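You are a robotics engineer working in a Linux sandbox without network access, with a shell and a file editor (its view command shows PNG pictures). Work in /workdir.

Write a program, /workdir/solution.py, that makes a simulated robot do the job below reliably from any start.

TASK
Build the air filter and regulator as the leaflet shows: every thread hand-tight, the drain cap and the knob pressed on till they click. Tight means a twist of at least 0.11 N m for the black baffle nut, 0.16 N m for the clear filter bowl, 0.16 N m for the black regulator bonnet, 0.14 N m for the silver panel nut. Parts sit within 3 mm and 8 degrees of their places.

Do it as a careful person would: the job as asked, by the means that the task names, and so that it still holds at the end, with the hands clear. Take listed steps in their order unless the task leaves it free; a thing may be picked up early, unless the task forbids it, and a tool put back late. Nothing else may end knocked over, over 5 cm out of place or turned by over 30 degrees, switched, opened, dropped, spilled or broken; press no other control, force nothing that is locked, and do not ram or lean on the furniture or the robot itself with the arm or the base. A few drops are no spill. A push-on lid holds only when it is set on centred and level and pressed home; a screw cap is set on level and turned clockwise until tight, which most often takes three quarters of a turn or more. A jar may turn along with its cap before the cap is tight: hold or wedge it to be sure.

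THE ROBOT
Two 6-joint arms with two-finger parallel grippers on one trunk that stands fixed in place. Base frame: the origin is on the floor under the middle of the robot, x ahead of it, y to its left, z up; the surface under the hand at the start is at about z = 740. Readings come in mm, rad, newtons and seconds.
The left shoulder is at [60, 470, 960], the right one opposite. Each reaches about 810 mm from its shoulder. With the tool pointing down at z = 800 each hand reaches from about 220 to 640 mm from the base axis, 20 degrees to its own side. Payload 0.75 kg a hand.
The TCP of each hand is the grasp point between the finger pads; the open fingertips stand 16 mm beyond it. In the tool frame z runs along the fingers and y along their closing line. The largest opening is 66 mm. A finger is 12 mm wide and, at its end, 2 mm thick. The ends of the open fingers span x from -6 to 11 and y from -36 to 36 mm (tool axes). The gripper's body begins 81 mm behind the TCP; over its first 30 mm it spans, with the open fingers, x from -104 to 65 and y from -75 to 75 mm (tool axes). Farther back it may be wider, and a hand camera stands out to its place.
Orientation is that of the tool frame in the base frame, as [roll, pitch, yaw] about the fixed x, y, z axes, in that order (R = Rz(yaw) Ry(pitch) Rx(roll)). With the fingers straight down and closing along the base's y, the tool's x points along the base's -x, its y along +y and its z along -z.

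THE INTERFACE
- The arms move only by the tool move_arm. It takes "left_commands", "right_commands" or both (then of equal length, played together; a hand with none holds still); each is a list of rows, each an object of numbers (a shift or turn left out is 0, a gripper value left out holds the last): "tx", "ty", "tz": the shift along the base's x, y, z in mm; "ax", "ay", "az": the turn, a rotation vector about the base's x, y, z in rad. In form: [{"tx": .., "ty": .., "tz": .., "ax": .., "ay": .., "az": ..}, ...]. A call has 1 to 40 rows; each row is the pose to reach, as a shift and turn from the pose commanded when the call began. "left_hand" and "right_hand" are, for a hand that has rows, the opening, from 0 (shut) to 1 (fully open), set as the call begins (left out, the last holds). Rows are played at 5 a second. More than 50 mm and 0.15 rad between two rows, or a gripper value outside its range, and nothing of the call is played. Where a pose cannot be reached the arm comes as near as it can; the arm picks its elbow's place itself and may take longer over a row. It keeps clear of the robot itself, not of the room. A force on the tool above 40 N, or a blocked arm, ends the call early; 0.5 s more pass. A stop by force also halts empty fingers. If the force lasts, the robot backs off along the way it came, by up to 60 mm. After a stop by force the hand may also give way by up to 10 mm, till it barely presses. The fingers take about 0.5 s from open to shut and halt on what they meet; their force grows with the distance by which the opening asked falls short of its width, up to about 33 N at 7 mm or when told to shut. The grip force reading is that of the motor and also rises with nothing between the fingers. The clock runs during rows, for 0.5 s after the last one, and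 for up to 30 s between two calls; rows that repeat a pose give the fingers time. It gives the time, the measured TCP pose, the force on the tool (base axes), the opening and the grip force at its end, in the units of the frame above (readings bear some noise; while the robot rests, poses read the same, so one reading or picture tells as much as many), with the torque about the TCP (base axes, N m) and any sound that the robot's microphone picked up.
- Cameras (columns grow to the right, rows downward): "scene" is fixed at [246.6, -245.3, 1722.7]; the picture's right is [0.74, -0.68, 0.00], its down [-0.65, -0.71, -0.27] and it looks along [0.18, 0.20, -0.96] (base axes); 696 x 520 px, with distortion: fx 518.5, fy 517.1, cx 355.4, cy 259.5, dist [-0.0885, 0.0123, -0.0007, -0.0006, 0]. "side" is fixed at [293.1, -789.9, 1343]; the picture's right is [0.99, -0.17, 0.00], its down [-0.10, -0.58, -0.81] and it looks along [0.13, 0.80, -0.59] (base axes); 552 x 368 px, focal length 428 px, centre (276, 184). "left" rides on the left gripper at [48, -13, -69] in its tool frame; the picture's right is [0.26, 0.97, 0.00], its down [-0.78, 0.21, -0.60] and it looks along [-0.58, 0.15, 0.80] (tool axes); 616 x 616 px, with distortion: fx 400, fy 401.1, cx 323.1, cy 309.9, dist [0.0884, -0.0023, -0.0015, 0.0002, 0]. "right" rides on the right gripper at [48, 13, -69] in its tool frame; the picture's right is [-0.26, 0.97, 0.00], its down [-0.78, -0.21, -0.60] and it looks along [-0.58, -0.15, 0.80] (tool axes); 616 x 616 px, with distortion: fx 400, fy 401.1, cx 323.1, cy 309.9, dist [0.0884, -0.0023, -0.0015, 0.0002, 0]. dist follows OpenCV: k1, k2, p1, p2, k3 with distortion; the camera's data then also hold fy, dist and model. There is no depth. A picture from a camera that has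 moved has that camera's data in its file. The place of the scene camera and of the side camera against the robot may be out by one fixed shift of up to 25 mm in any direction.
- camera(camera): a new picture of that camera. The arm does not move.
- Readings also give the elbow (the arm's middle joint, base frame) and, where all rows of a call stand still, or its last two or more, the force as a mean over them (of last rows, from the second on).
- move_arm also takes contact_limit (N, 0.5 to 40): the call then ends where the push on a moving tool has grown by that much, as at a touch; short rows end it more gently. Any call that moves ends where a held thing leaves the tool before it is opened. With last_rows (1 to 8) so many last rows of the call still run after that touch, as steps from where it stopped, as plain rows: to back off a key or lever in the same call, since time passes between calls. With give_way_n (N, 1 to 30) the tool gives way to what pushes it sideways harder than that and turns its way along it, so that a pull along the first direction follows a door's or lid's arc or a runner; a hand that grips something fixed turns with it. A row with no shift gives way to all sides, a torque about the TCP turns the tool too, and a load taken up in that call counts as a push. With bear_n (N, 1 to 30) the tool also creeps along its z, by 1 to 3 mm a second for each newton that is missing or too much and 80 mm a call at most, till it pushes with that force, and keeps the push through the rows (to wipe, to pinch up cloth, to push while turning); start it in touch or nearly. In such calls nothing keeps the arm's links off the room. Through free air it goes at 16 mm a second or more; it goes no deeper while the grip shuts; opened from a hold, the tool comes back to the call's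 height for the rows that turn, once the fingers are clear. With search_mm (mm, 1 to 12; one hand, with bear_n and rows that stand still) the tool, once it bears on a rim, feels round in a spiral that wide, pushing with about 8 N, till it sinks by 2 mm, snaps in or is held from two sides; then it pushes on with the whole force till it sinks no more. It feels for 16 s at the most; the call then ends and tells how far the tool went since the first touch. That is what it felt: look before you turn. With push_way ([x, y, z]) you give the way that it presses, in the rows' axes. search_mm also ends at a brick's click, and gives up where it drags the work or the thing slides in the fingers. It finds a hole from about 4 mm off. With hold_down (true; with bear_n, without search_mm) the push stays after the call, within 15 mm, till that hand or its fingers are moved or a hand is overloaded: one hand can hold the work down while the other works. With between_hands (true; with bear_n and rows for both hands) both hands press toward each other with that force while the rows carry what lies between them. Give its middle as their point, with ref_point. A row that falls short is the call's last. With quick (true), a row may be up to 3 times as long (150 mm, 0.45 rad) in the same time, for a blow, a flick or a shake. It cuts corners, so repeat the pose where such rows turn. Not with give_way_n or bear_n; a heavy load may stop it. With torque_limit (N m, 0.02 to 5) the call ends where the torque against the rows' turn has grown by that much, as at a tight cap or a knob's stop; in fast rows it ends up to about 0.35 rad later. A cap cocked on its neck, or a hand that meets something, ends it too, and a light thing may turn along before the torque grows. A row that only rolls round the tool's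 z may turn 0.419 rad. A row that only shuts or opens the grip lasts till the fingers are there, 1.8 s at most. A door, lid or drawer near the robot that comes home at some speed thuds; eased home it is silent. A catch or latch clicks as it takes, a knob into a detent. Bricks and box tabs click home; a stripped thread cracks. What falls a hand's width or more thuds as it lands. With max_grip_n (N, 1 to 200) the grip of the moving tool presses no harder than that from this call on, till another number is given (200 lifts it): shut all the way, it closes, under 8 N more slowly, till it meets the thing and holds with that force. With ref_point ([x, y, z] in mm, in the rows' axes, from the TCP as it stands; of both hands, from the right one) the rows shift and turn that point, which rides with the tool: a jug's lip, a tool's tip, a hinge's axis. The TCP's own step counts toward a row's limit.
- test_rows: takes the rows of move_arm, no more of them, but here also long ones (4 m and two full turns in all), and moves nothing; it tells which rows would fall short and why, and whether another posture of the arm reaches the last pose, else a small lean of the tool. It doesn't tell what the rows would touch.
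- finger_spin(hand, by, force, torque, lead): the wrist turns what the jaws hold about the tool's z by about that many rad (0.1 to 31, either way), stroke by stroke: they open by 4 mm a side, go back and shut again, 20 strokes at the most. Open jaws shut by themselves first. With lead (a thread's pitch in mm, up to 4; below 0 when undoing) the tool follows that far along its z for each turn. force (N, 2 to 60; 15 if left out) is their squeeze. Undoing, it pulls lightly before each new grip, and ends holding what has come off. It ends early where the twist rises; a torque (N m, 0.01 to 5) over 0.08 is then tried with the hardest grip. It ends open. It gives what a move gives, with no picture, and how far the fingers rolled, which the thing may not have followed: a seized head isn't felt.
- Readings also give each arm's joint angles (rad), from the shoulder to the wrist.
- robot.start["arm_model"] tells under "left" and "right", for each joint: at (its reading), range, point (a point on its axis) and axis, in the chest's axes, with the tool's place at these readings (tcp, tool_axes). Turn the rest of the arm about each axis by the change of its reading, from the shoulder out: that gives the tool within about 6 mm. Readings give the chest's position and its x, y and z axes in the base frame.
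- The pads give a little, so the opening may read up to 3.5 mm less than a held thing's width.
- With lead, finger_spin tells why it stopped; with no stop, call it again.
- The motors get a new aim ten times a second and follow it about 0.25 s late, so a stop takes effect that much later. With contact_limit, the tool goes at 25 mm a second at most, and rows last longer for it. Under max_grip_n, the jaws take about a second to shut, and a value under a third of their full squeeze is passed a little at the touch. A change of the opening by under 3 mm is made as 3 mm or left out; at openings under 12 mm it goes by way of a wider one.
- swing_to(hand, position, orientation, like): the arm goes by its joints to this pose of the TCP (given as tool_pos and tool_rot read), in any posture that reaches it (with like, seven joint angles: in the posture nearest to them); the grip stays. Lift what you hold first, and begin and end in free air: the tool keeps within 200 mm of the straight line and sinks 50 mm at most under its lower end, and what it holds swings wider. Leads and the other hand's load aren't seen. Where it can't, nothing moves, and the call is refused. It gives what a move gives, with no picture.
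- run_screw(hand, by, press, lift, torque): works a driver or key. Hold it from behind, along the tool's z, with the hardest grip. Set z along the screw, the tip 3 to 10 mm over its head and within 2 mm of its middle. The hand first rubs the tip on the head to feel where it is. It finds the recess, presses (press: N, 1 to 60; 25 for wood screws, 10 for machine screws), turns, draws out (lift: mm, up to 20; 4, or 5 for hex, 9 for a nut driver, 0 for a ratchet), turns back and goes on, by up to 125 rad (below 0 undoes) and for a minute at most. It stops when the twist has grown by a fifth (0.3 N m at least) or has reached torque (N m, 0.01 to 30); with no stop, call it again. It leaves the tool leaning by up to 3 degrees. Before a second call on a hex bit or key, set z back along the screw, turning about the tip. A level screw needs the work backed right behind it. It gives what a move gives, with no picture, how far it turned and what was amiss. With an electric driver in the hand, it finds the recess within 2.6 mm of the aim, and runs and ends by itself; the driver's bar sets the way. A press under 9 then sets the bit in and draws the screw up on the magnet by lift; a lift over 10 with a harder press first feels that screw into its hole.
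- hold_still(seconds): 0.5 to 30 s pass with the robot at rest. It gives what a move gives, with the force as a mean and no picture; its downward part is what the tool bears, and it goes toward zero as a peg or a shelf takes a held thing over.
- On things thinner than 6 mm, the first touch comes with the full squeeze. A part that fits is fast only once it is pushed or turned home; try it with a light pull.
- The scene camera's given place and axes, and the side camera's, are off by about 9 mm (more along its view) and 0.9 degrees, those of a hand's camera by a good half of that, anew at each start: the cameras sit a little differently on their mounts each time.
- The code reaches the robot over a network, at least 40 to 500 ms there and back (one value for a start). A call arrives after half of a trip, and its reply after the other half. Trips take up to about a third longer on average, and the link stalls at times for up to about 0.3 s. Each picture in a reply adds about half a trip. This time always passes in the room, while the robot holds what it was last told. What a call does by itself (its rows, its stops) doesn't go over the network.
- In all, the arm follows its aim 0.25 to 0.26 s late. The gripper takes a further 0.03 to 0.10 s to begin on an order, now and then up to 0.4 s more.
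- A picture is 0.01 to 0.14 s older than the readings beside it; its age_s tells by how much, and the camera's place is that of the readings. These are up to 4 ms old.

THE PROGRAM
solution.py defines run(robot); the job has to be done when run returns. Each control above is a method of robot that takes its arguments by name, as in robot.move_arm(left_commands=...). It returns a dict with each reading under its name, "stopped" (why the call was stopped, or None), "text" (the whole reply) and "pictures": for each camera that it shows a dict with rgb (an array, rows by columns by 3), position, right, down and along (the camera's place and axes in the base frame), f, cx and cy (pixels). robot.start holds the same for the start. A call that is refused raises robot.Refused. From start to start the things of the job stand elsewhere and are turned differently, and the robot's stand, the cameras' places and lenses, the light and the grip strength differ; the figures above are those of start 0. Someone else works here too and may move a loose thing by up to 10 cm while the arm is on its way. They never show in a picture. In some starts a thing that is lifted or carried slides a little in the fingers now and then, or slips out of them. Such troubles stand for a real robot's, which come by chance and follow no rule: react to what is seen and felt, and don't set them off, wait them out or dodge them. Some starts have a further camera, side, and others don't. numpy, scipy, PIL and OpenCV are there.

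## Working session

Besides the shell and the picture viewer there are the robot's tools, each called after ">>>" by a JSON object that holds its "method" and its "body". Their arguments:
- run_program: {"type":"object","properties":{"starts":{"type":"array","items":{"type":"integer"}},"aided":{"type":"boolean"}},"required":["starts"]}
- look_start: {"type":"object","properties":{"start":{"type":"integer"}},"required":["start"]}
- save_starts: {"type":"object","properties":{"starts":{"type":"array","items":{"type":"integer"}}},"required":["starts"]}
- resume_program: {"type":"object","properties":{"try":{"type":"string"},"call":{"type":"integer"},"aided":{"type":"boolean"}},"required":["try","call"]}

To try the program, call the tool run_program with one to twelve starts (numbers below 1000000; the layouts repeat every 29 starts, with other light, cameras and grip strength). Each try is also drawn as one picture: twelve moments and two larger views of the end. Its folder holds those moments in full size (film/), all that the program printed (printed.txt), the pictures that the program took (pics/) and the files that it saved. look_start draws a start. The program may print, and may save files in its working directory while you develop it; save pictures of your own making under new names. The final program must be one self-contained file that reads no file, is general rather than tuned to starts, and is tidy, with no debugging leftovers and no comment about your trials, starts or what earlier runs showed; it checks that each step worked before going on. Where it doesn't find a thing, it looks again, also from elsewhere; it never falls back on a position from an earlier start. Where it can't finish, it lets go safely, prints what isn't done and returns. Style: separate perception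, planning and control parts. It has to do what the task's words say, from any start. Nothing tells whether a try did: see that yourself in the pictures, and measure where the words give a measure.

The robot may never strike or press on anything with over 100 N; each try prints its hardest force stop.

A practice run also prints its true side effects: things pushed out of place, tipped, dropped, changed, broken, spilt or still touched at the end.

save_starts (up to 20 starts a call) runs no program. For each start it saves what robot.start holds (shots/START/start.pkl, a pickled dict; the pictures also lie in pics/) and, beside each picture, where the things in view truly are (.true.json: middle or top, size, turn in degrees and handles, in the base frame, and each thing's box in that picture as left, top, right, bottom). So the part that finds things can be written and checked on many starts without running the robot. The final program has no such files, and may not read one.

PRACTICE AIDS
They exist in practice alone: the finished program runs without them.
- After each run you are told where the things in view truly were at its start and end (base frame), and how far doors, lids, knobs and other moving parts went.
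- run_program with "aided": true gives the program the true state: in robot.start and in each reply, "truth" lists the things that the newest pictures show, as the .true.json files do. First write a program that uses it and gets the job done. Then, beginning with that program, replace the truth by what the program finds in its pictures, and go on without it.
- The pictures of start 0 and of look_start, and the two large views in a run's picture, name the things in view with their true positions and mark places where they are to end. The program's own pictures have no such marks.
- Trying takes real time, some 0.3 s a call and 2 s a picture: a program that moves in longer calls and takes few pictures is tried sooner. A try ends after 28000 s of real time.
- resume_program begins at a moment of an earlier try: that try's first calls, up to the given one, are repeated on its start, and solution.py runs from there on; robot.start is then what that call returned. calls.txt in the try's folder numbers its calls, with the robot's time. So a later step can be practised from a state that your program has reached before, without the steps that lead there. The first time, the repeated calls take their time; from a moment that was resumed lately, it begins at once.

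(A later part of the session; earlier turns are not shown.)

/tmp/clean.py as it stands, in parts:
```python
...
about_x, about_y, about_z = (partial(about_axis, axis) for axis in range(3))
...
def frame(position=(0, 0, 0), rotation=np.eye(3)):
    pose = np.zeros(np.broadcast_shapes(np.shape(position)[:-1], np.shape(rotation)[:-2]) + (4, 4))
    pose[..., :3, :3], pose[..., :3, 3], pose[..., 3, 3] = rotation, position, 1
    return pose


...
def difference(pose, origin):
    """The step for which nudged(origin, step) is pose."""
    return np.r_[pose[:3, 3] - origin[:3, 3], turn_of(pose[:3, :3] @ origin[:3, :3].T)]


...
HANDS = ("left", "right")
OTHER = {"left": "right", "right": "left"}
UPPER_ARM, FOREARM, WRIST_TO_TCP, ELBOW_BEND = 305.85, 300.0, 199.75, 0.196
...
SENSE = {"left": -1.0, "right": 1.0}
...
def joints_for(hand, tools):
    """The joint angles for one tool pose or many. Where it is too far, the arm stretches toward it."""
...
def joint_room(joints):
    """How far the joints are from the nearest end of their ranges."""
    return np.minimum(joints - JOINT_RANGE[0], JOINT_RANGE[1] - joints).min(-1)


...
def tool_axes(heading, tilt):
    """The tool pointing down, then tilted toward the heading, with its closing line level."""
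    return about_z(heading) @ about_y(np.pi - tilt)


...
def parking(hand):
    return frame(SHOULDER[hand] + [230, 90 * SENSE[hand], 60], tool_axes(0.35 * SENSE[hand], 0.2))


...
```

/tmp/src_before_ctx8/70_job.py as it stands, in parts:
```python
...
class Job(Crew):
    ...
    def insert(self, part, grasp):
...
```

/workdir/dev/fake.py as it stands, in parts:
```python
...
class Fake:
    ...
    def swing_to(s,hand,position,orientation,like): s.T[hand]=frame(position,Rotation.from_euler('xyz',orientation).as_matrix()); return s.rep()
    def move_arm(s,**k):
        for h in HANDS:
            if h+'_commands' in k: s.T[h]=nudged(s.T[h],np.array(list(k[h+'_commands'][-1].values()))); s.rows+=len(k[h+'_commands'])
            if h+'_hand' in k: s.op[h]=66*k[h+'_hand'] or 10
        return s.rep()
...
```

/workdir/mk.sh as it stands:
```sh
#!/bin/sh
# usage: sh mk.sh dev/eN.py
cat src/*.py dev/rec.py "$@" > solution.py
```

```bash
cd /workdir && cat src/60_control.py src/65_search.py
```

```text
# =====================================================================================
# Control: the arms
# =====================================================================================

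def usual_lags(angles):
    """How far each joint rests from its aim after falling, and after rising."""
    out = (UPPER_ARM * np.sin(angles[1] + ELBOW_BEND) + FOREARM * np.sin(angles[1] + angles[2])) / 1000
    return np.array([[3, 8 + 73 * out, 13.5, 3, 3.5, 3.2], [-2.4, -9 + 28 * out, 0, -3, -2.5, -3]]) / 1000


class Arm:
    """Moves a hand to true poses. Each joint trails its aim by a lag that depends on the way
    it last moved, so the aim is led by that much, and the lags are learnt as it goes."""

    def __init__(self, crew, hand):
        self.crew, self.robot, self.scene = crew, crew.robot, crew.scene
        self.hand, self.model = hand, crew.scene.hands[hand]
        self.learnt = np.zeros((2, 6))
        self.aim, self.reply, self.adrift, self.clicked = None, self.robot.start, True, False
        self.held = self.grasp = None

    @property
    def pose(self):
        return self.model.tool.pose

    @property
    def parked(self):
        return np.linalg.norm(self.pose[:3, 3] - parking(self.hand)[:3, 3]) < 40

    @property
    def slack_aim(self):
        """The aim that urges the joints neither way from where they are."""
        return self.model.angles - (usual_lags(self.model.angles) + self.learnt).mean(0)

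    def take(self, reply):
        self.reply = reply
        self.clicked |= any(sound in reply["text"] for sound in ("heard: snap", "heard: click"))
        self.scene.follow(reply)

    def look(self):
        return Picture(self.robot.camera(camera=self.hand)["pictures"][self.hand])

    def swing(self, angles):
        """Goes through free air to these angles, after which the aim is known exactly."""
        tool = tool_at(self.hand, angles)
        place = {"position": tool[:3, 3].round(1).tolist(),
                 "orientation": Rotation.from_matrix(tool[:3, :3]).as_euler("xyz").round(3).tolist()}
        self.take(self.robot.swing_to(hand=self.hand, like=np.insert(angles, 2, 0).tolist(), **place))
        rotation = Rotation.from_euler("xyz", place["orientation"]).as_matrix()
        self.aim, self.adrift = joints_for(self.hand, frame(place["position"], rotation)), False

    def paced(self, aims, pace):
        """The aims with more in between, so that no row is too long."""
        rows, last = [], self.aim
        for aim in aims:
            for count in range(1, 200):
                between = np.linspace(last, aim, count + 1)
                tools = tool_at(self.hand, between)
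                steps = np.array([difference(*pair) for pair in zip(tools[1:], tools)])
                if (np.linalg.norm(steps.reshape(-1, 2, 3), axis=2) < [pace, 0.14]).all():
                    break
            rows.extend(between[1:])
            last = aim
        return rows

    def play(self, aims, pace=45, **options):
        aims = self.paced(aims, pace)
        while aims:
            origin = tool_at(self.hand, self.aim)
            steps = (difference(tool_at(self.hand, aim), origin) for aim in aims[:40])
            rows = [dict(zip(("tx", "ty", "tz", "ax", "ay", "az"), step.tolist()))
                    for step in takewhile(lambda step: np.linalg.norm(step[3:]) < 2.8, steps)]
            self.take(self.robot.move_arm(**{self.hand + "_commands": rows}, **options))
            self.aim, aims = aims[len(rows) - 1], aims[len(rows):]
            if any(words in self.reply["text"] for words in ("commanded pose is now", "out of reach")):
                for arm in self.crew.arms.values():
                    arm.aim, arm.adrift = arm.slack_aim, True
                raise Setback(self.reply["stopped"] or "the arm fell short")

    def follow(self, path, rest=2, pace=45, learn=0.3, **options):
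        """Leads the joints along a path of angles. Nothing should be learnt from one that ends in touch."""
        last, joints = self.model.angles, np.arange(6)
        lag, rising, asked, aims = last - self.aim, np.zeros(6, int), np.zeros(6, bool), []
        for angles in path:
            moving = np.abs(angles - last) > 3e-4
            rising, asked = np.where(moving, angles > last, rising), asked | moving
            wanted = np.where(asked, (usual_lags(angles) + self.learnt)[rising, joints], lag)
            if np.abs(wanted - lag).max() > 0.012:
                aims.append(last - lag - 0.8 * (wanted - lag))
            lag, last = wanted, np.where(moving, angles, last)
            aims.append(last - lag)
        self.play(aims + aims[-1:] * rest, pace, **options)
        if not self.adrift:
            self.learnt[rising, joints] += learn * asked * np.clip(self.model.angles - last, -0.01, 0.01)

    def slide(self, goal, stride=20.0, **how):
        """Moves the tool in a straight line."""
        start = self.pose
        step = difference(goal, start)
        count = int(max(np.linalg.norm(step[:3]) / stride, np.linalg.norm(step[3:]) / 0.12)) + 1
        line = np.array([nudged(start, step * share) for share in np.arange(1, count + 1) / count])
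        self.follow(self.model.angles_for(line), **how)

    def reach(self, goal, aside=0.9, higher=1.0):
        """Slides through free air until the tool is very near the goal, asking less as the tries go on."""
        for slack in (1, 1, 1, 1.3, 1.7, 2, 2.5):
            miss = difference(self.pose, goal) / slack
            if np.hypot(*miss[:2]) < aside and abs(miss[2]) < higher and np.linalg.norm(miss[3:]) < 0.025:
                break
            self.slide(goal, stride=8)
            self.trace(difference(self.pose, goal))

    def push(self, force, point, over):
        """Adds a downward force at a point of the tool, by straining each joint as much as that
        takes, and steers the point back over a place."""
        jacobian = tool_jacobian(self.hand, self.model.angles)
        wrench = -force / 1000 * np.r_[UP, np.cross(self.pose[:3, :3] @ point, UP)]
        astray = np.r_[(apply(self.pose, point) - over)[:2], np.zeros(4)]
        self.play([self.aim + jacobian.T @ wrench / STIFFNESS - 0.5 * np.linalg.solve(jacobian, astray)] * 3, pace=4)

    def fly(self, goal, opening=None):
        """Goes over everything to a goal. The fingers are set on the way, where they are clear of all things."""
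        height = cruise_height(self.scene, self.held)
        to_set = opening is not None and abs(opening - self.model.opening) >= 1
        if (self.adrift or to_set) and self.pose[2, 3] < height - 10:
            aloft = shifted(self.pose, UP * (height - self.pose[2, 3]))
            self.follow(flight(self.model, aloft, height), rest=0, learn=0)
        if self.adrift:
            self.swing(np.clip(self.model.angles, *JOINT_RANGE))
        if to_set:
            self.set_fingers(opening)
        self.follow(flight(self.model, goal, height))

    def park(self):
        if not self.parked:
            self.fly(parking(self.hand))

    @property
    def loaded(self):
        """Whether the part that it took still keeps the fingers apart."""
        return self.model.opening > min(self.grasp.hold.width / 4, 3)

    def grips(self, hold):
        """Whether the shut fingers are about as far apart as this hold makes them."""
        return max(hold.width - hold.give, 0.8) < self.model.opening < hold.width + 4

    def set_fingers(self, opening, force=200):
        if abs(opening - self.model.opening) < 1 and self.held is None:
            return
        self.play([self.slack_aim] * (7 if force < 200 else 3),
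                  **{self.hand + "_hand": float(opening / FULL_OPENING), "max_grip_n": force})


# =====================================================================================
# Control: looking for things
# =====================================================================================

class Crew:
    """Both arms, and the looking that they do."""

    SURE, LIKELY, POSSIBLE = 0.45, 0.22, 0.1
    LOW_VIEWS = [(220, 0.55, 0), (200, 0.35, 0.6), (215, 0.8, 0.2), (200, 0.45, -0.2)]  # distance, elevation, aside
    HIGH_VIEWS = [(290, 0.9, 0.1), (270, 1.1, 0.6), (290, 0.75, -0.2)]

    def __init__(self, robot):
        self.robot, self.scene, self.sides = robot, Scene(robot.start), cycle((-0.9, 0.9, -0.5, 0.5, 1.2))
        self.arms = {hand: Arm(self, hand) for hand in HANDS}

    def other(self, arm):
        return self.arms[OTHER[arm.hand]]

    def make_way(self, arm):
        """Parks the other arm, and this one first if it is in that one's way."""
        other = self.other(arm)
        if not other.parked and not flight_is_clear(self.scene, other.hand, parking(other.hand)):
            arm.park()
        other.park()

    def pictures(self, arms):
        """New pictures by hand, from which it has been taken in where the body and the mat are."""
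        pictures = {arm.hand: arm.look() for arm in arms}
        for hand, picture in pictures.items():
            self.scene.sight_body(hand, picture)
        self.scene.sight_in(pictures, self.scene.mat, 0.7)
        return pictures

    def look(self, arms, part):
        """Takes in where a part is, and says how many of these hands' cameras showed it as expected."""
        return self.scene.sight_in(self.pictures(arms), part, 0.47)

    def wake(self):
        """Finds how the cameras sit on the hands, where the body is, and how true the arms are."""
        scene = self.scene
        for hand, arm in self.arms.items():
            mounted = scene.sight_fingers(hand, Picture(self.robot.start["pictures"][hand]))
            arm.swing(joints_for(hand, parking(hand)))
            if not mounted:
                scene.sight_fingers(hand, arm.look())
        if not any(scene.sight_body_from_afar(Picture(self.robot.camera(camera="scene")["pictures"]["scene"]))
                   for _ in range(3)):
            raise Setback("the body is nowhere to be seen")
        for hand, arm in self.arms.items():
            self.make_way(arm)
            for distance, elevation, aside in ((330, 1.0, 0), (250, 0.6, -0.8)):
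                point = apply(scene.body.pose, 50 * UP)
                arm.fly(plan_view(scene, hand, point, distance, elevation, aside * SENSE[hand]))
                picture = self.pictures([arm])[hand]
            arm.model.mat_colour = Clutter(scene, hand, picture).mat_colour

    def view(self, spot, distance, elevation, aside=0.0):
        """What a camera sees of a spot in the mat's frame."""
        point = apply(self.scene.mat.pose, spot)
        arm = min(self.arms.values(), key=lambda arm: np.linalg.norm(point - SHOULDER[arm.hand]))
        self.make_way(arm)
        arm.fly(plan_view(self.scene, arm.hand, point, distance, elevation, aside * SENSE[arm.hand]), FULL_OPENING)
        return Clutter(self.scene, arm.hand, self.pictures([arm])[arm.hand])

    def finds_near(self, spot, kinds):
        """Looks closely at a spot, and from a second side unless what lies there is plain."""
        first = self.view(spot, 175, 1.1)
        finds = first.finds(kinds, closely=spot)
        if 0.03 < max((find.merit for find in finds), default=0) < self.SURE:
            second = self.view(spot, 165, 0.8, next(self.sides))
            finds = borne_out(finds, second) + borne_out(second.finds(kinds, closely=spot), first)
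        return [replace(find, close=np.linalg.norm((find.middle - spot)[:2]) < 45) for find in finds]

    def search(self, parts, least=POSSIBLE):
        """Looks for parts on the mat and table, first where they were, until each has shown well
        or no place is left. Says whether all were found."""
        scene, kinds = self.scene, [part.kind for part in parts]
        last = [apply(inverse(scene.mat.pose), part.middle) * [1, 1, 0] for part in parts if part.known]
        for part in parts:
            part.known = False
        spots, finds, leads = search_spots(), [], list(last)
        for _ in range(20 + len(parts)):
            chosen = sorted_out(finds, self.POSSIBLE)
            doubtful = [find.middle for find in chosen if not find.close and (find.merit < self.SURE or last)]
            all_likely = sum(find.merit > max(self.LIKELY, least) for find in chosen) == len(parts)
            if leads or doubtful and (all_likely or not len(spots)):
                spot = leads.pop() if leads else doubtful[-1]
                finds = [find for find in finds if np.linalg.norm((find.middle - spot)[:2]) > 25]
                finds += self.finds_near(spot, kinds)
            elif len(spots) and not all_likely:
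                spot = next_spot(spots, last)
                clutter = self.view(spot, 320, 1.35)
                finds += clutter.finds(kinds)
                spots = spots[~clutter.shows(spots, 20) & (np.linalg.norm(spots - spot, axis=1) > 50)]
            else:
                break
        for find in sorted_out(finds, least):
            parts[kinds.index(find.rest.kind)].lies(scene.mat, find.pose, find.rest.spread)
        self.trace("found", self.found(parts, finds))
        return all(part.known for part in parts)

    def surround(self, point, distance, elevation, aside):
        """Pictures of a point from both sides."""
        self.make_way(self.arms[HANDS[0]])
        for hand, arm in self.arms.items():
            arm.fly(plan_view(self.scene, hand, point, distance, elevation, aside * SENSE[hand]), FULL_OPENING)
        return self.pictures(self.arms.values())

    def examine(self, part, whole_body=False):
        """Looks for a part on and about its seat, or anywhere on the body, and says whether it showed.
        Any pose but the usual one has to be borne out by further pictures."""
        scene, lead = self.scene, None
        cells = Hunt.cells_on_body(part.kind) if whole_body else Hunt.cells_over(part.kind)
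        point = apply(scene.body.pose, np.mean(cells, 0) if whole_body else cells[0] - 14 * UP)
        scene.suppose_seated(part)
        for view in self.HIGH_VIEWS if whole_body else self.LOW_VIEWS:
            pictures = self.surround(point, *view)
            shown = scene.confirms(pictures, part)
            if not shown and lead is not None:
                part.lies(scene.body, lead, np.repeat([1.5, 0.08], 3))
                shown = scene.confirms(pictures, part)
            self.trace("examined", part.kind.name, shown, self.off(part), self.tz(part.kind))
            if shown:
                return True
            lead = Hunt(scene, part, pictures).best(cells)
            scene.suppose_seated(part)
        part.known = False
        return False
```

```bash
cd /workdir && cat src/70_handling.py src/80_job.py
```

```text
# =====================================================================================
# Control: taking parts, carrying them and setting them on
# =====================================================================================

class Handler(Crew):
    SLIDE = np.array([1.5, 0.3, 2.0, 0.012, 0.05, 0.012])  # of a part in the fingers, in the tool's axes

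    def pick(self, part, grasp):
        arm, kind = self.arms[grasp.hand], part.kind
        top = max(column[-1] for column in kind.shape.columns(part.pose))
        over = top - apply(part.pose, UP * grasp.hold.height)[2]
        self.make_way(arm)
        part.missed.append(part.pose @ grasp.tool)
        arm.fly(shifted(part.pose @ grasp.tool, UP * (over + 35)), grasp.opening)
        for height in (over + 12, 4):
            if not self.look([arm], part):
                raise Setback("it is not where it was")
            arm.slide(shifted(part.pose @ grasp.tool, UP * height), stride=8)
        self.look([arm], part)
        arm.reach(part.pose @ grasp.tool)
        arm.set_fingers(0, kind.squeeze)
        self.trace("pick", grasp, arm.model.opening)
        if not arm.grips(grasp.hold):
            raise Setback("the fingers did not get hold of it")
        arm.held, arm.grasp = part, grasp
        self.scene.pinched(arm.hand, part, grasp.pinch, grasp.hold.width)
        arm.slide(shifted(arm.pose, UP * 25), stride=8)
        self.find_held(arm, [arm])
        part.missed.pop()

    def find_held(self, arm, lookers):
        """Sees how a part sits in the fingers, where it may have slid."""
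        if not arm.loaded:
            raise Setback("it has slipped out of the fingers")
        pictures = self.pictures(lookers)
        for scale in (1, 3):
            arm.model.pinch.loosen(scale * self.SLIDE)
            if self.scene.sight_in(pictures, arm.held, 0.55):
                self.trace("held", scale, difference(arm.model.pinch.correction, np.eye(4)))
                return pictures
        raise Setback("it does not show between the fingers")

    def bring(self, arm, goal, **how):
        arm.slide(aligned(arm.pose, arm.held.pose, goal), **how)

    def carry(self, arm, grasp, goal):
        tool = goal @ grasp.tool
        arm.fly(aligned(tool, tool @ arm.held.seen_from(arm.model.tool), goal))

    def release(self, arm):
        part, arm.held = arm.held, None
        self.scene.let_go(part, (0.7, 0.7, 1.5, 0.02, 0.02, 0))
        arm.set_fingers(arm.grasp.opening)
        arm.slide(shifted(arm.pose, UP * 30), stride=8)

    def set_down(self, arm, grasp, goal):
        self.make_way(arm)
        self.carry(arm, grasp, shifted(goal, 25 * UP))
        arm.model.pinch.loosen(self.SLIDE)
        self.look([arm], arm.held)
        self.bring(arm, shifted(goal, 5 * UP), stride=8)
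        self.bring(arm, shifted(goal, -0.5 * UP), stride=2, learn=0)
        self.release(arm)

    def watch(self, arm, kind):
        """Sets the other hand's camera to look at a seat, about along the closing line of the hand over it."""
        helper, point = self.other(arm), self.scene.seat_of(kind, kind.entry)[:3, 3]
        aside = wrap(2 * (np.arctan2(*arm.pose[1::-1, 1]) - heading_to(helper.hand, point))) / 2
        way_down = shifted(arm.pose, np.outer(np.linspace(kind.seat - kind.entry - 20, 0, 3, False), UP))
        view = plan_view(self.scene, helper.hand, point, 215, 0.35, np.clip(aside, -0.35, 0.35), way_down)
        helper.fly(view, FULL_OPENING)

    def set_on(self, arm, grasp):
        """Lowers the held part onto its seat and leaves it. Where it catches, it is tried again a little aside."""
        part, kind, scene = arm.held, arm.held.kind, self.scene
        self.carry(arm, grasp, scene.seat_of(kind, kind.entry + 20))
        self.watch(arm, kind)
        level, catches = kind.entry, []
        for _ in range(9):
            aside = next_try(catches)
            self.line_up(arm, level, aside)
            if self.lower(arm, level, aside) or level < kind.entry - 15 and len(catches) > 2:
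                return self.release(arm)
            reached = kind.seat + scene.on_seat(part)[0][2]
            if reached < level - 4:
                level, catches = reached, []
            catches.append(difference(part.pose, way_in(scene, kind, level))[:2])
            arm.slide(shifted(arm.pose, 9 * UP), stride=4, learn=0)
        raise Setback("it does not go on")

    def line_up(self, arm, level, aside):
        """Brings the held part, under both cameras, to just above a level of its way in."""
        part, guide = arm.held, self.scene.guide_of(arm.held.kind)
        for above, tolerance in ((9, 3), (3.5, 1.2)):
            pictures = self.find_held(arm, [arm, self.other(arm)])
            if guide and level == part.kind.entry:
                self.scene.sight_in(pictures, guide)
            goal = shifted(way_in(self.scene, part.kind, level + above), aside)
            arm.reach(aligned(arm.pose, part.pose, goal), tolerance, 2 * tolerance)
        self.trace("at", aside[:2], self.off(part), guide and self.off(guide))

    def lower(self, arm, level, aside):
        """Lowers the held part step by step from a level, and says whether it went all the way."""
        part, kind, scene = arm.held, arm.held.kind, self.scene
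        last = kind.seat + kind.proud + kind.drop + (-1 if kind.twist else 1.2)
        heights = np.r_[np.arange(level - 5, last + 5, -10), last + 3, last]
        for height in heights:
            self.bring(arm, shifted(way_in(scene, kind, height), aside), stride=3, learn=0)
            if height in heights[[0, -2]]:
                arm.model.pinch.loosen(self.SLIDE / 2)
                self.look([arm, self.other(arm)], part)
            self.trace("down", height, self.off(part), arm.reply[arm.hand + "_ft_force"])
            if kind.seat + scene.on_seat(part)[0][2] > height + (3.2 if height == heights[0] else 4):
                return False
        return True


# =====================================================================================
# Control: making parts fast
# =====================================================================================

class Turning:
    """Turns a part down its thread stroke by stroke, until the motors show its twist."""

    def __init__(self, crew, part):
        self.crew, self.scene, self.part, self.kind = crew, crew.scene, part, part.kind
        self.stroke = plan_stroke(self.scene, part)
        self.arm, self.hold = crew.arms[self.stroke[0].hand], self.stroke[0].hold

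    @property
    def gap(self):
        return self.scene.on_seat(self.part)[0][2]

    def tools(self, grasps, higher=0.0):
        pose = self.scene.seat_of(self.kind, self.kind.seat + self.gap + higher)
        return np.array([pose @ grasp.tool for grasp in grasps])

    def stages(self, length):
        """Turns the hand on by stages while it stays on the axis, giving the index reached and the torque."""
        for reached in range(length, len(self.stroke), length):
            path = self.tools(self.stroke[reached + 1 - length:reached + 1], -0.7)
            self.arm.follow(self.arm.model.angles_for(path), rest=0, learn=0)
            yield reached, self.arm.reply[self.arm.hand + "_wrist_torque"][2]
            if np.linalg.norm(difference(self.arm.pose, path[-1])[:2]) > 3.5:
                break

    def go_back(self, reached):
        self.arm.set_fingers(self.stroke[0].opening)
        self.arm.follow(self.arm.model.angles_for(self.tools(self.stroke[reached - 1::-1])))

    def turn_once(self, grip, idle, wary):
        """One stroke. Says whether it met the twist, beyond the idle torques of a stroke with open fingers.
        A wary stroke is for a part that may be tight already: it ends before the fingers slip off."""
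        self.arm.reach(self.tools(self.stroke, -0.5)[0], 2, 1.5)
        self.arm.set_fingers(0, grip)
        if not self.arm.grips(self.hold):
            raise Setback("the fingers did not get hold of it")
        twists = []
        for reached, torque in self.stages(1 if wary else 3 if self.gap < 2.5 or len(self.stroke) < 19 else 6):
            twists.append(torque - np.interp(reached, *idle))
            tight = (twists[-1] > (2 if wary else 1.25) * self.kind.twist + 0.04
                     or sum(twists[-3:]) > 3 * (1.1 * self.kind.twist + 0.015))
            if tight:
                break
        self.crew.trace("turn", grip, self.gap, np.round(100 * np.array(twists)).tolist(), self.arm.model.opening)
        self.go_back(reached)
        self.part.loosen((0.1, 0.1, 0.7, 0.002, 0.002, 0))
        self.scene.jolt(0.6)
        return tight

    def tighten(self):
        """Says whether the twist was felt. Else the part is down and turns no farther in a hard grip."""
        arm, clear = self.arm, self.kind.height - self.hold.height + 12
        self.crew.trace("stroke", self.stroke[0], len(self.stroke))
        self.crew.make_way(arm)
        arm.fly(self.tools(self.stroke, clear)[0], self.stroke[0].opening)
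        self.crew.look([arm], self.part)
        arm.reach(self.tools(self.stroke)[0])
        idle = np.array(list(self.stages(3))).T
        self.go_back(int(idle[0, -1]))
        firm = seated = 0
        for count in range(60):
            grip = (7.5 + max(seated - 3, 0)) * self.kind.twist / (self.hold.width / 1000)
            running = self.gap > 1.4 and count < 22 and not firm
            wary = firm or not (count or running)
            firm = firm + 1 if self.turn_once(min(grip, 16) if running else grip, idle, wary) else 0
            if (firm or count % 2 or self.gap < 2) and not self.crew.look([arm], self.part) and self.gap > 2:
                raise Setback("it is no longer on its thread")
            seated += self.gap < 0.5
            if firm >= 2 or seated > 8:
                break
        arm.slide(self.tools(self.stroke, clear)[0], stride=8)
        self.crew.trace("tight", firm, self.crew.off(self.part), self.crew.tz(self.kind))
        if self.gap > 1.5:
            raise Setback("it does not run down its thread")
        return firm >= 2


def press(crew, part):
    """Presses a part down with the fingertips: a ring until it is seated, a cap harder and harder until it clicks."""
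    kind, scene, grasp = part.kind, crew.scene, plan_push(crew.scene, part)
    arm = crew.arms[grasp.hand]

    def tool(above):
        return shifted(scene.seat_of(kind, kind.seat + above), scene.on_seat(part)[0] * [1, 1, 0]) @ grasp.tool

    crew.make_way(arm)
    arm.fly(tool(kind.proud + 25), grasp.opening)
    crew.look([arm], part)
    arm.slide(tool(kind.proud + 8), stride=8)
    crew.look([arm], part)
    arm.reach(tool(kind.proud + 3))
    arm.clicked = False
    arm.slide(tool(0), stride=2, learn=0)
    touch = arm.aim
    for count in range(20 if kind.clicks else 6):
        crew.trace("push", difference(arm.pose, tool(0))[:3], arm.reply[arm.hand + "_ft_force"])
        down = count > 1 and difference(arm.pose, tool(0))[2] < 1.5
        if (arm.clicked if kind.clicks else down) or arm.reply[arm.hand + "_ft_force"][2] > 33:
            break
        arm.push(3, grasp.pinch, apply(tool(0), grasp.pinch))
    arm.play([touch], pace=10)
    arm.slide(tool(kind.proud + 25), stride=8)
    scene.jolt(0.3)
    part.lies(scene.body, frame(kind.axis + UP * kind.seat), (0.5, 0.5, 2, 0.04, 0.04, 0))
    part.loosen(kind.cocks * np.array([0, 0, 1.5 * kind.radius, 1.5, 1.5, 0]))
    seen = crew.look([arm], part)
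    crew.trace("pressed", grasp, seen, crew.off(part), crew.tz(kind))
    offset, lean = scene.on_seat(part)
    if not arm.clicked and not (seen and offset[2] < (0.4 if kind.clicks else 2) and lean < 0.07):
        raise Setback("it did not go home")


# =====================================================================================
# The job
# =====================================================================================

class Job(Handler):
    TRIES = 8

    def __init__(self, robot):
        super().__init__(robot)
        self.upset, self.setbacks = False, 0
        self.troubles = (Setback, robot.Refused, ValueError, cv2.error)  # the last two from a fit that breaks down

    def work(self):
        for step in (self.build, self.empty_hands):
            try:
                step()
            except self.troubles as trouble:
                print(f"Stopped: {trouble}")
        undone = [part.kind.name for part in self.scene.parts if not part.home]
        print("Not done: " + ", ".join(undone) if undone else "All parts are home.")

    def build(self):
        parts = self.scene.parts
        self.persist("getting ready", self.wake)
        self.persist("looking round", self.search, parts)
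        for part in parts:
            self.persist(part.kind.name, self.clear, part, needed=False)
        for count, part in enumerate(parts, 1):
            self.check(count - 1)
            self.persist(part.kind.name, self.mount, parts[:count])

    def persist(self, name, step, *arguments, needed=True):
        """Does a step, and after each setback empties its hands and tries again."""
        for _ in range(self.TRIES):
            try:
                if self.upset:
                    self.empty_hands()
                return step(*arguments)
            except self.troubles as trouble:
                print(f"Setback, {name}: {trouble}")
                self.upset, self.setbacks = True, self.setbacks + 1
                self.scene.jolt(1.5)
        if needed:
            raise Setback(f"gave up on: {name}")

    def clear(self, part):
        """Moves a part to an open place while it can still be reached."""
        if part.known and plan_clearing(self.scene, part):
            self.locate(part)
            carry = plan_clearing(self.scene, part)
            if carry:
                self.move(part, carry)

    def mount(self, parts):
        """Sees to it that these parts are home, in their order."""
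        for part in parts:
            if not part.home:
                self.fetch(part)
                self.check("on%d" % parts.index(part))
            if part.home:
                continue
            if part.kind.push:
                press(self, part)
            elif not Turning(self, part).tighten():
                print(f"The {part.kind.name} is down and turns no farther, but its twist could not be felt.")
            part.home = True

    def fetch(self, part):
        """Brings a part from wherever it is onto its seat."""
        for _ in range(6):
            self.locate(part)
            if not part.on:
                carry = plan_carry(self.scene, part)
                if self.move_one_of(hindrances(self.scene, part, carry)):
                    continue
                if carry is None:
                    raise Setback("there is no way to take it")
                self.move(part, carry)
            if part.on:
                return
        raise Setback("it does not get to its seat")

    def locate(self, part):
        """Finds where a part is now. One that was set on, and shows nowhere else, is taken to be there still."""
        least = 1.5 * self.LIKELY if part.on else self.POSSIBLE
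        looks = [partial(self.search, [part], least), partial(self.examine, part)]
        if self.scene.over_seat(part):
            looks.reverse()
        if not any(look() for look in looks) and not self.examine(part, whole_body=True):
            if not part.on:
                raise Setback("it is nowhere to be seen")
            self.scene.suppose_seated(part)
        self.scene.judge(part)

    def move(self, part, carry):
        scene, arm = self.scene, self.arms[carry.take.hand]
        self.trace("carry", part.kind.name, carry.to_seat, carry.cost, carry.leave, self.off(part))
        if carry.to_seat and not scene.over_seat(part):
            self.review(part.kind.axis)
        if carry.source.pose[:3, 2] @ part.pose[:3, 2] < 0:
            part.reverse()
        self.pick(part, carry.take)
        if not carry.to_seat:
            return self.set_down(arm, carry.leave, carry.goal.pose)
        self.set_on(arm, carry.leave)
        part.on = True
        if not scene.shows_seated(self.pictures(self.arms.values()), part):
            self.locate(part)
        scene.judge(part)
        self.trace("on", part.on, self.off(part), self.tz(part.kind))

    def move_one_of(self, parts):
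        """Takes the first of these parts that can be taken to an open place, and says whether there was one."""
        for part in parts:
            self.locate(part)
            carry = plan_carry(self.scene, part, to_seat=False)
            if carry:
                self.move(part, carry)
                return True
        return False

    def review(self, axis):
        """Checks that the loose parts on top of a stack still sit as they should."""
        stack = [part for part in self.scene.parts if part.on and part.kind.axis is axis]
        for part in reversed(stack):
            if part.shaken and not part.kind.proud:
                self.locate(part)
            if part.on:
                break
        if not all(part.on for part in stack):
            raise Setback("an earlier part has shifted")

    def empty_hands(self):
        """Puts a held part down on the mat, and brings both hands clear."""
        arms = list(self.arms.values())[::-1 if self.setbacks % 2 else 1]
        for arm in arms:
            if arm.held is None:
                arm.set_fingers(min(arm.model.opening + 10, FULL_OPENING))
                continue
            arm.set_fingers(0, arm.held.kind.squeeze)
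            if arm.loaded:
                self.set_down(arm, *plan_putting_down(self.scene, arm.held, arm.grasp))
            else:
                self.release(arm)
        for arm in arms:
            self.make_way(arm)
        self.upset = False


def run(robot):
    Job(robot).work()
```

```bash
cd /workdir && grep -n "ROOM_SHAPES\|FOREARM_SHAPE\|GRIPPER_SHAPES" -A4 src/35_catalog.py src/20_shapes.py | head -80; cat dev/e31.py; cat dev/plan2.py; ls dev
```

```text
src/35_catalog.py:33:ROOM_SHAPES = [Block((-500, -2000, 0), (2000, 2000, TABLE_TOP), 0), Block((-500, -800, 0), (190, 800, 850), 0)]
src/35_catalog.py-34-
src/35_catalog.py-35-
src/35_catalog.py-36-@dataclass(frozen=True)
src/35_catalog.py-37-class Hold:
--
src/20_shapes.py:208:GRIPPER_SHAPES = {hand: [
src/20_shapes.py-209-    prism([(-22, -75), (24, -75), (24, -103), (-22, -103)], -75, 75),
src/20_shapes.py-210-    prism([(54, -69), (64, -81), (47, -94), (41, -77)], 3 * SENSE[hand], 24 * SENSE[hand]),
src/20_shapes.py-211-    prism([(-60, -105), (-100, -100), (-112, -128), (-75, -141)], -23, 23),
src/20_shapes.py-212-    prism([(-35, -103), (26, -103), (26, -215), (-35, -215)], -30, 30)] for hand in HANDS}
src/20_shapes.py:213:FOREARM_SHAPE = prism([(-30, 25), (30, 25), (30, -FOREARM), (-30, -FOREARM)], -30, 30)
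src/20_shapes.py-214-
src/20_shapes.py-215-
src/20_shapes.py-216-@lru_cache(maxsize=64)
src/20_shapes.py-217-def finger_shapes(opening):
def run(robot):
    P=read_pose(robot.start,'right'); builtins.print(P.round(2), joints_for('right',P).round(2).tolist())
    def rows(P,poses): return [dict(zip(("tx","ty","tz","ax","ay","az"),difference(q,P).tolist())) for q in poses]
    r=robot.test_rows(right_commands=[dict(tz=-5.0*k) for k in range(1,10)]); builtins.print(r['text'][:1500])
    r=robot.move_arm(right_commands=[dict(tz=-5.0*k) for k in range(1,5)]); builtins.print(r['text'][:400])
exec(open('dev/plan1.py').read())
def show(r): return ">".join("%s%d%s%s/%.0f"%(x.take.hand[0],round(np.degrees(x.take.tilt)),"c%d"%round(np.degrees(x.take.cant)) if x.take.cant else "","w" if x.take.hold.dislike else "",x.cost) for x in r)
def sweep2(starts,thr=7):
  for s in starts:
    sc,o=setup(s); out=[]; t0=time.time(); nm=lambda p:p.kind.name.split()[-2][:2]+p.kind.name.split()[-1][:4]
    for p in sc.parts:
        r=plan_clearing(sc,p)
        if r: out.append('['+nm(p)+':'+show([r])+']'); p.put(None,r.goal.pose,0)
    t1=time.time()
    for p in sc.parts:
        R=[]
        while len(R)<5:
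            r=plan_carry(sc,p)
            if r is None: out.append(nm(p)+':NONE'); break
            R.append(r); p.put(None,r.goal.pose,0)
            if r.to_seat: break
        if len(R)>1 or R and R[0].cost>thr: out.append(nm(p)+':'+show(R))
        p.put(None,sc.seat_of(p.kind),0)
    print(s,o,'%.0f+%.0fs'%(t1-t0,time.time()-t1),' '.join(out),flush=True)
D.pkl
afresh.py
ba.py
base.py
bear.pkl
cal0.pkl
cal1.pkl
cl.py
cleanlog.py
col.py
col2.py
detail.py
drops.py
e1.py
e10.py
e11.py
e12.py
e13.py
e14.py
e15.py
e16.py
e17.py
e18.py
e19.py
e2.py
e20.py
e21.py
e22.py
e23.py
e24.py
e25.py
e26.py
e3.py
e30.py
e31.py
e4.py
e5.py
e6.py
e7.py
e8.py
e9.py
ed.py
eng.py
fake.py
fake2.py
find.py
fing.pkl
fing.py
fing2.py
fing3.py
fix.pkl
fix0.py
fix1.py
fix2.py
fix3.py
fix4.py
fixG.pkl
full.py
grip1.py
grip2.py
grip_boxes.py
hunt.py
lag1.py
lag2.py
lag3.py
old_head.py
parts0.py
parts1.py
parts2.py
parts3.py
plan1.py
plan2.py
plan3.py
press1.py
rec.py
rests.py
scramble.py
seal.py
sealfit.py
show.py
spr.py
sup.py
tune.py
tune2.py
unused.py
```

```bash
cd /workdir && cat src/30_belief.py | sed -n 85,155p; cat dev/rec.py; cat dev/afresh.py; ls runs | tail -15; cat runs/050*/printed.txt | head -40
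```

```text
        own = self.offset @ self.correction
        return own if self.parent is None else self.parent.pose @ own

    def seen_from(self, viewer):
        return inverse(viewer.pose) @ self.pose

    def jacobian(self, point):
        """How the errors shift and turn a point that rides on this link."""
        jacobian = np.zeros((6, len(self.belief.covariance)))
        link = self
        while link is not None:
            pose = link.pose
            axes = pose[:3, :3]
            jacobian[:, link.slot] = np.block([[axes, cross_matrix(pose[:3, 3] - point) @ axes],
                                               [np.zeros((3, 3)), axes]])
            link = link.parent
        return jacobian


class HandModel:
    """Where a hand and its camera truly are, given what the motors read."""

    STAND_SPREAD = (5, 5, 4, 0.006, 0.006, 0)
    JOINT_SPREADS = [(0, 0, 0, 0.002, 0.002, 0.035), (0, 0, 0, 0.003, 0.035, 0),
                     (0, 0.5, 1, 0.003, 0.035, 0.003), (0.5, 0.5, 1, 0.003, 0, 0.035),
                     (0, 0, 0, 0.003, 0.035, 0), (0, 0, 0, 0.003, 0, 0.035),
                     (3, 3, 3, 0.01, 0.01, 0)]
    DRIFT = np.repeat([0.5, 0.002], 3)
    JITTER = np.repeat([0.25, 0.001], 3)
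    MOUNT_SPREAD = (3.5, 3.5, 6, 0.008, 0.008, 0.008)

    def __init__(self, belief, hand, start):
        self.hand, self.read = hand, read_pose(start, hand)
        self.chain = [Link(belief, None, None, self.STAND_SPREAD)]
        for spread in self.JOINT_SPREADS:
            self.chain.append(Link(belief, self.chain[-1], None, spread))
        self.drift = Link(belief, self.chain[-1], None, self.DRIFT)
        self.tool = Link(belief, self.drift, None, self.JITTER)
        self.pinch = Link(belief, self.tool)
        mount = inverse(self.read) @ Picture(start["pictures"][hand]).given_pose
        self.camera = Link(belief, self.tool, mount, self.MOUNT_SPREAD)
        self.mat_colour = np.full(3, 4.8)
        self.follow(start)

    def steps(self, angles):
        shoulder, *rest = joint_steps(self.hand, angles)
        return [frame(SHOULDER[self.hand]), frame(rotation=shoulder[..., :3, :3]), *rest]

    def follow(self, reply):
        read = read_pose(reply, self.hand)
        moved = np.linalg.norm(difference(read, self.read) * np.repeat([1, 200], 3))
        if moved > 0:
            self.drift.fade(np.exp(-moved / 150), self.DRIFT)
            self.tool.fade(0.0, self.JITTER)
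        self.read, self.angles = read, joints_for(self.hand, read)
        for link, step in zip(self.chain, self.steps(self.angles)):
            link.offset = step
        self.opening = float(reply[self.hand + "_grip_width"])
        self.tool.shapes = finger_shapes(round(self.opening, 1))

    def truly_at(self, angles):
        steps = [step @ link.correction for step, link in zip(self.steps(angles), self.chain)]
        return reduce(np.matmul, steps) @ self.drift.correction

    def angles_for(self, tool):
        """The joint readings at which the tool truly has this pose, or each of these."""
        read = tool @ inverse(self.truly_at(self.angles)) @ self.read
        for _ in range(4):
            angles = joints_for(self.hand, read)
            read = tool_at(self.hand, angles) @ inverse(self.truly_at(angles)) @ tool
        return joints_for(self.hand, read)


# ---- dev only ----
import pickle, time, re, glob
np.set_printoptions(suppress=True, linewidth=200, precision=1)
class Rec:
    """records all calls"""
    def __init__(s, robot): s._r = robot; s.start = robot.start; s.Refused = robot.Refused; s.log = [dict(f='start', k={}, r=s._slim(robot.start, True))]; s.note = {}; s.base = 0; s.checks = {}
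    def _slim(s, r, keep=False):
        d = dict(r); d['pictures'] = {c: {**p, 'rgb': cv2.imencode('.png', p['rgb'])[1] if keep else None} for c, p in r.get('pictures', {}).items()}
        return d
    def n(s): return s.base + len(s.log) - 1
    def __getattr__(s, f):
        def call(**k):
            r = getattr(s._r, f)(**k); s.log.append(dict(f=f, k=k, r=s._slim(r), note=dict(s.note), n=s.n() + 1, fits=[]))
            odd = [l for l in r['text'].split('\n') if not re.match(r'(left|right)(_| joints allow)|time_s|chest|truth|stops so far', l) and l.strip()] if f != 'camera' else []
            if r.get('stopped') or odd: print('!!', s.n(), f, (' | '.join(odd) or r.get('stopped')).replace('; the commanded pose is now the measured one', ' [reset]')[:300])
            return r
        return call
    def save(s): pickle.dump(s.log, open('log.pkl', 'wb')); pickle.dump(s.checks, open('checks.pkl', 'wb'))
def pointing(position, way):
    """The frame whose z points this way and whose y is level."""
    return frame(position, about_z(np.arctan2(way[1], way[0])) @ about_y(angle_between(way, UP)))
def truth_pose(t, kind):
    a, b = np.radians(t['yaw']), np.radians(t['tilt'])
    up = np.array([np.cos(a) * np.sin(b), np.sin(a) * np.sin(b), np.cos(b)])
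    return pointing(np.array(t['centre']) - up * kind.height / 2, up)
def _fmt(x):
    if isinstance(x, Grasp): return '%s h%.0f/w%.0f/r%.0f t%.0f s%.0f c%.0f' % (x.hand, x.hold.height, x.hold.width, x.hold.room, *np.degrees([x.tilt, x.spin, x.cant]))
    if isinstance(x, np.ndarray) and x.shape == (6,): x = x * np.repeat([1, 57.3], 3)
    return str(np.round(x, 1)) if isinstance(x, (float, np.floating)) else str(x)
import builtins
def _trace(self, *a): builtins.print(REC[0].n(), *map(_fmt, a), file=open('trace.txt', 'a'))
def print(*a): builtins.print(*a); _trace(None, '##', *a)
Job.trace = _trace
Arm.trace = lambda self, d: _trace(self, ' miss', self.hand, d)
REC = []
_fit = Scene.fit
def _logged_fit(self, hand, picture, link):
    cam = self.hands[hand].camera; before = link.seen_from(cam); s = _fit(self, hand, picture, link)
    if REC and 'fits' in REC[0].log[-1]:
        f = EdgeFit(picture, link.shapes, self.blockers(hand, link)); pose = before if s is None else s.pose
        REC[0].log[-1]['fits'].append(dict(name=link.kind.name if isinstance(link, Part) else 'body' if link is self.body else 'mat', mat=self.mat.pose, hand=hand, mat_colours={h: m.mat_colour for h, m in self.hands.items()}, before=before, pose=pose, doubt=self.belief.doubt(cam, link),
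            support=s and s.support, surprise=s and s.surprise, px=picture.project(apply(pose, f.outline(pose)[:, 0])).astype(np.float32),
            camera=cam.pose, parts=[p.pose.astype(np.float32) if p.known else None for p in self.parts], body=self.body.pose, tools={h: (m.tool.pose, m.opening) for h, m in self.hands.items()}))
    return s
Scene.fit = _logged_fit
def get_state(job):
    B = job.scene.belief; ix = {id(l): i for i, l in enumerate(B.links)}
    plain = lambda o, skip=(): {k: v for k, v in vars(o).items() if isinstance(v, (bool, int, float, str, np.ndarray, type(None))) and k not in skip}
    return pickle.loads(pickle.dumps(dict(cov=B.covariance, links=[(ix.get(id(l.parent)), plain(l, ('parent',))) for l in B.links],
        hands={h: plain(m) for h, m in job.scene.hands.items()}, arms={h: (plain(a, ('held',)), ix.get(id(a.held)), a.grasp and __import__('dataclasses').astuple(a.grasp)) for h, a in job.arms.items()})))
def set_state(job, st):
    B = job.scene.belief; B.covariance = st['cov']
    for l, (p, d) in zip(B.links, st['links']): l.parent = None if p is None else B.links[p]; vars(l).update(d)
    for h, m in job.scene.hands.items(): vars(m).update(st['hands'][h]); m.tool.shapes = finger_shapes(round(m.opening, 1))
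    for h, a in job.arms.items():
        a.adrift = False; vars(a).update(st['arms'][h][0])
        i = st['arms'][h][1]; a.held = None if i is None else B.links[i]
        g = st['arms'][h][2] if len(st['arms'][h]) > 2 else None; a.grasp = g and Grasp(g[0], Hold(*g[1]), *g[2:])
def check(job, name):
    r = job.robot; r.checks[name] = (r.n(), get_state(job), r.first); job.trace('CHECK', name)
def begin(robot, resume=None):
    robot = Rec(robot); robot.first = robot.log[0]['r']
    if resume:
        n, st, first = pickle.load(open(glob.glob('/workdir/runs/%s*/checks.pkl' % resume[0])[0], 'rb'))[resume[1]]
        now = robot.start; robot.first = first
        robot.start = {**first, 'pictures': {c: {**p, 'rgb': cv2.imdecode(p['rgb'], -1)} for c, p in first['pictures'].items()}}
    job = Job(robot); REC[:] = [robot, job]
    if resume:
        set_state(job, st); robot.base = n
        if 'left_tool_pos' in now:
            print('resumed', [np.abs(difference(read_pose(now, h), job.scene.hands[h].read)).max().round(2) for h in HANDS]); job.scene.follow(now)
    return job
def _tz(self, kind):
    for d in self.robot.log[:-6:-1]:
        for t in d['r'].get('truth', []):
            if t['name'] == kind.name: return 'TRUE %s y%d t%d' % (np.round(apply(inverse(self.scene.body.pose), t['centre']) - kind.axis - UP * kind.height / 2, 0).tolist(), t['yaw'], t['tilt'])
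Job.tz = _tz
Job.check = lambda self, name: check(self, name)
def _off(self, part):
    pose = part.seen_from(self.scene.body)
    return np.r_[pose[:3, 3] - part.kind.axis, np.degrees(pose[:2, 2])]
Job.off = _off
def _found(self, parts, finds):
    T = {t['name']: t for d in self.robot.log for t in d['r'].get('truth', [])}; out = []
    for p in parts:
        m = max([f.merit for f in sorted_out(finds, 0.1) if f.rest.kind is p.kind], default=0)
        e = np.linalg.norm(p.middle - T[p.kind.name]['centre']) if p.known and p.kind.name in T else -1
        if len(parts) == 1 or m < .35 or e > 8: out.append('%s %.2f e%.0f' % (p.kind.name, m, e))
    return ', '.join(out)
Job.found = _found
def run(robot):
    job = begin(robot, RESUME); t0, c0 = time.time(), time.process_time()
    try: go(job)
    except Setback as e: print('SETBACK', e)
    finally: job.robot.save(); print('calls', job.robot.n(), 'real %.0f cpu %.0f MB %d' % (time.time() - t0, time.process_time() - c0, __import__('resource').getrusage(0).ru_maxrss / 1000))
def go_on(job):
    def build():
        for count, part in enumerate(job.scene.parts, 1):
            if not part.home: job.check(count - 1); job.persist(part.kind.name, job.mount, job.scene.parts[:count])
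            if count >= LAST: break
    job.build = build; job.work()
LAST = 16
# resume a clean run: begin afresh with the first DONE parts home
def run(robot):
    pics = {h: robot.camera(camera=h) for h in HANDS}
    class R:
        start = {**robot.hold_still(seconds=0.5), 'pictures': {h: pics[h]['pictures'][h] for h in HANDS}}; Refused = robot.Refused
        def __getattr__(s, f): return getattr(robot, f)
    job = begin(R(), None); job.robot.base = BASE + 3; t0 = time.time()
    try:
        parts = job.scene.parts
        for p in parts[:DONE]: p.on = p.home = True; job.scene.suppose_seated(p)
        job.wake()
        job.search(parts[DONE:])
        go(job)
    except Setback as e: print('SETBACK', e)
    finally: job.robot.save(); print('calls', job.robot.n(), 'real %.0f' % (time.time() - t0))
048_start85
048_start9
048_start93
048_start97
048_start98
049_start105
049_start106
049_start107
049_start108
049_start109
049_start110
049_start111
049_start112
049_start113
050_start109
[[ -0.3   0.3   0.9 360.5]
 [  0.1   0.9  -0.3 -13.8]
 [ -0.9   0.   -0.3 807.5]
 [  0.    0.    0.    1. ]] [1.34, 1.04, 1.19, -1.25, 1.41, 2.26]
right hand would fall short: row 4, 5, 6, 7, 8, 9 (row 4: the arm would meet the robot's body; short by 6.0 mm and 0.0 rad; no clear posture reaches the last pose from here; it does with the tool turned by [0.087, 0.244, 0.017] rad about the base axes)
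time_s: 245.1
left_tool_pos: [294.9, 370.9, 1019.7]
left_tool_rot: [-3.14, 0.242, 2.698]
left_ft_force: [5.5, -3.7, 3.3]
left_wrist_torque: [0.12, 0.18, -0.04]
left_grip_width: 65.9
left_grasp_force: 0.0
left_joint angles: [0.387, -0.496, 0.0, 2.196, 0.016, 1.201, -0.059]
left_elbow: [-24.0, 503.9, 1252.2]
right_tool_pos: [360.6, -13.9, 793.6]
right_tool_rot: [3.014, 1.222, 2.704]
right_ft_force: 
```

```bash
cd /workdir && cat > dev/e32.py <<'EOF'
def run(robot):
    rng=np.random.default_rng(0); out=[]
    def rows(P,poses): return [dict(zip(("tx","ty","tz","ax","ay","az"),difference(q,P).tolist())) for q in poses]
    def swing(hand,T):
        a=joints_for(hand,T)
        robot.swing_to(hand=hand,like=np.insert(a,2,0).tolist(),position=T[:3,3].tolist(),orientation=Rotation.from_matrix(T[:3,:3]).as_euler('xyz').tolist())
    robot.move_arm(right_commands=[dict(tz=30.0*k) for k in range(1,7)])
    for hand in HANDS[::-1]:
        swing(OTHER[hand],parking(OTHER[hand]))
        P=frame((330,-100*SENSE[hand],1000),tool_axes(0.5*SENSE[hand],0.6)); swing(hand,P)
        n=0
        while n<(350 if hand=='right' else 150):
            R=tool_axes(rng.uniform(-1.3,1.3),rng.uniform(0,1.45))@about_z(rng.choice([0,0,np.pi])+rng.uniform(-.5,.5))
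            w=np.array([rng.uniform(100,280),-SENSE[hand]*rng.uniform(-200,400),0])
            p=w+R[:,2]*WRIST_TO_TCP
            if p[0]<200: continue
            zs=np.arange(940,740,-6.0)
            T=np.array([frame((p[0],p[1],z),R) for z in zs])
            if joint_room(joints_for(hand,T)).min()<0.02: continue
            n+=1
            try: t=robot.test_rows(**{hand+'_commands':rows(P,T)})['text']
            except robot.Refused as e: t='REFUSED '+str(e)
            out.append((hand,T,t))
    pickle.dump(out,open('tests.pkl','wb'))
EOF
sh mk.sh dev/e32.py
```

```text
(no output)
```

>>> {"method": "resume_program", "body": {"try": "049_start109", "call": 70}}

```text
start 109: the program ran to its end; ended at 325 s after 505 calls; force stops 0; side effects: fr baffle is still touched; picture: runs/051_start109/film.png
truly, at the start (base frame, mm): red bowl seal middle [345.0, 70.0, 761.0], turned -90.0 degrees; white swirl vane middle [345.0, 150.0, 758.0], turned -90.0 degrees; bronze filter element middle [345.0, 225.0, 768.0], turned -90.0 degrees; black bowl guard middle [465.0, 225.0, 782.0], turned -90.0 degrees; small valve spring middle [278.0, -193.0, 751.0], turned 175.0 degrees; brass poppet middle [352.0, -150.0, 767.0], turned 29.0 degrees; white valve seat middle [345.0, -350.0, 763.0], turned -90.0 degrees; black diaphragm middle [287.0, -78.0, 756.0], turned -17.0 degrees; green main spring middle [272.0, -397.0, 751.0], turned -79.0 degrees; steel spring button middle [529.0, -409.0, 747.0], turned -31.0 degrees; black baffle nut middle [605.0, -50.0, 755.0], turned 98.0 degrees; clear filter bowl middle [540.0, 140.0, 800.0], turned -90.0 degrees; orange drain cap middle [430.0, 145.0, 759.0], turned -90.0 degrees; black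 regulator bonnet middle [583.0, -337.0, 778.0], turned 158.0 degrees; silver panel nut middle [488.0, -311.0, 757.0], turned -99.0 degrees; blue adjusting knob middle [591.0, -132.0, 767.0], turned -12.0 degrees
truly, at the end (base frame, mm): red bowl seal middle [345.0, 70.0, 761.0], turned -90.0 degrees; white swirl vane middle [345.0, 150.0, 758.0], turned -90.0 degrees; bronze filter element middle [345.0, 225.0, 768.0], turned -90.0 degrees; black bowl guard middle [465.0, 225.0, 782.0], turned -90.0 degrees; small valve spring middle [278.0, -193.0, 751.0], turned 175.0 degrees; brass poppet middle [352.0, -150.0, 767.0], turned 29.0 degrees; white valve seat middle [345.0, -350.0, 763.0], turned -90.0 degrees; black diaphragm middle [287.0, -78.0, 756.0], turned -17.0 degrees; green main spring middle [272.0, -397.0, 751.0], turned -79.0 degrees; steel spring button middle [529.0, -409.0, 747.0], turned -31.0 degrees; black baffle nut middle [283.0, -374.0, 1002.0], turned 104.0 degrees; clear filter bowl middle [540.0, 140.0, 800.0], turned -90.0 degrees; orange drain cap middle [430.0, 145.0, 759.0], turned -90.0 degrees; black regulator bonnet middle [585.0, -333.0, 778.0], turned 72.0 degrees; silver panel nut middle [488.0, -311.0, 757.0], turned -99.0 degrees; blue adjusting knob middle [591.0, -132.0, 767.0], turned -12.0 degrees
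```

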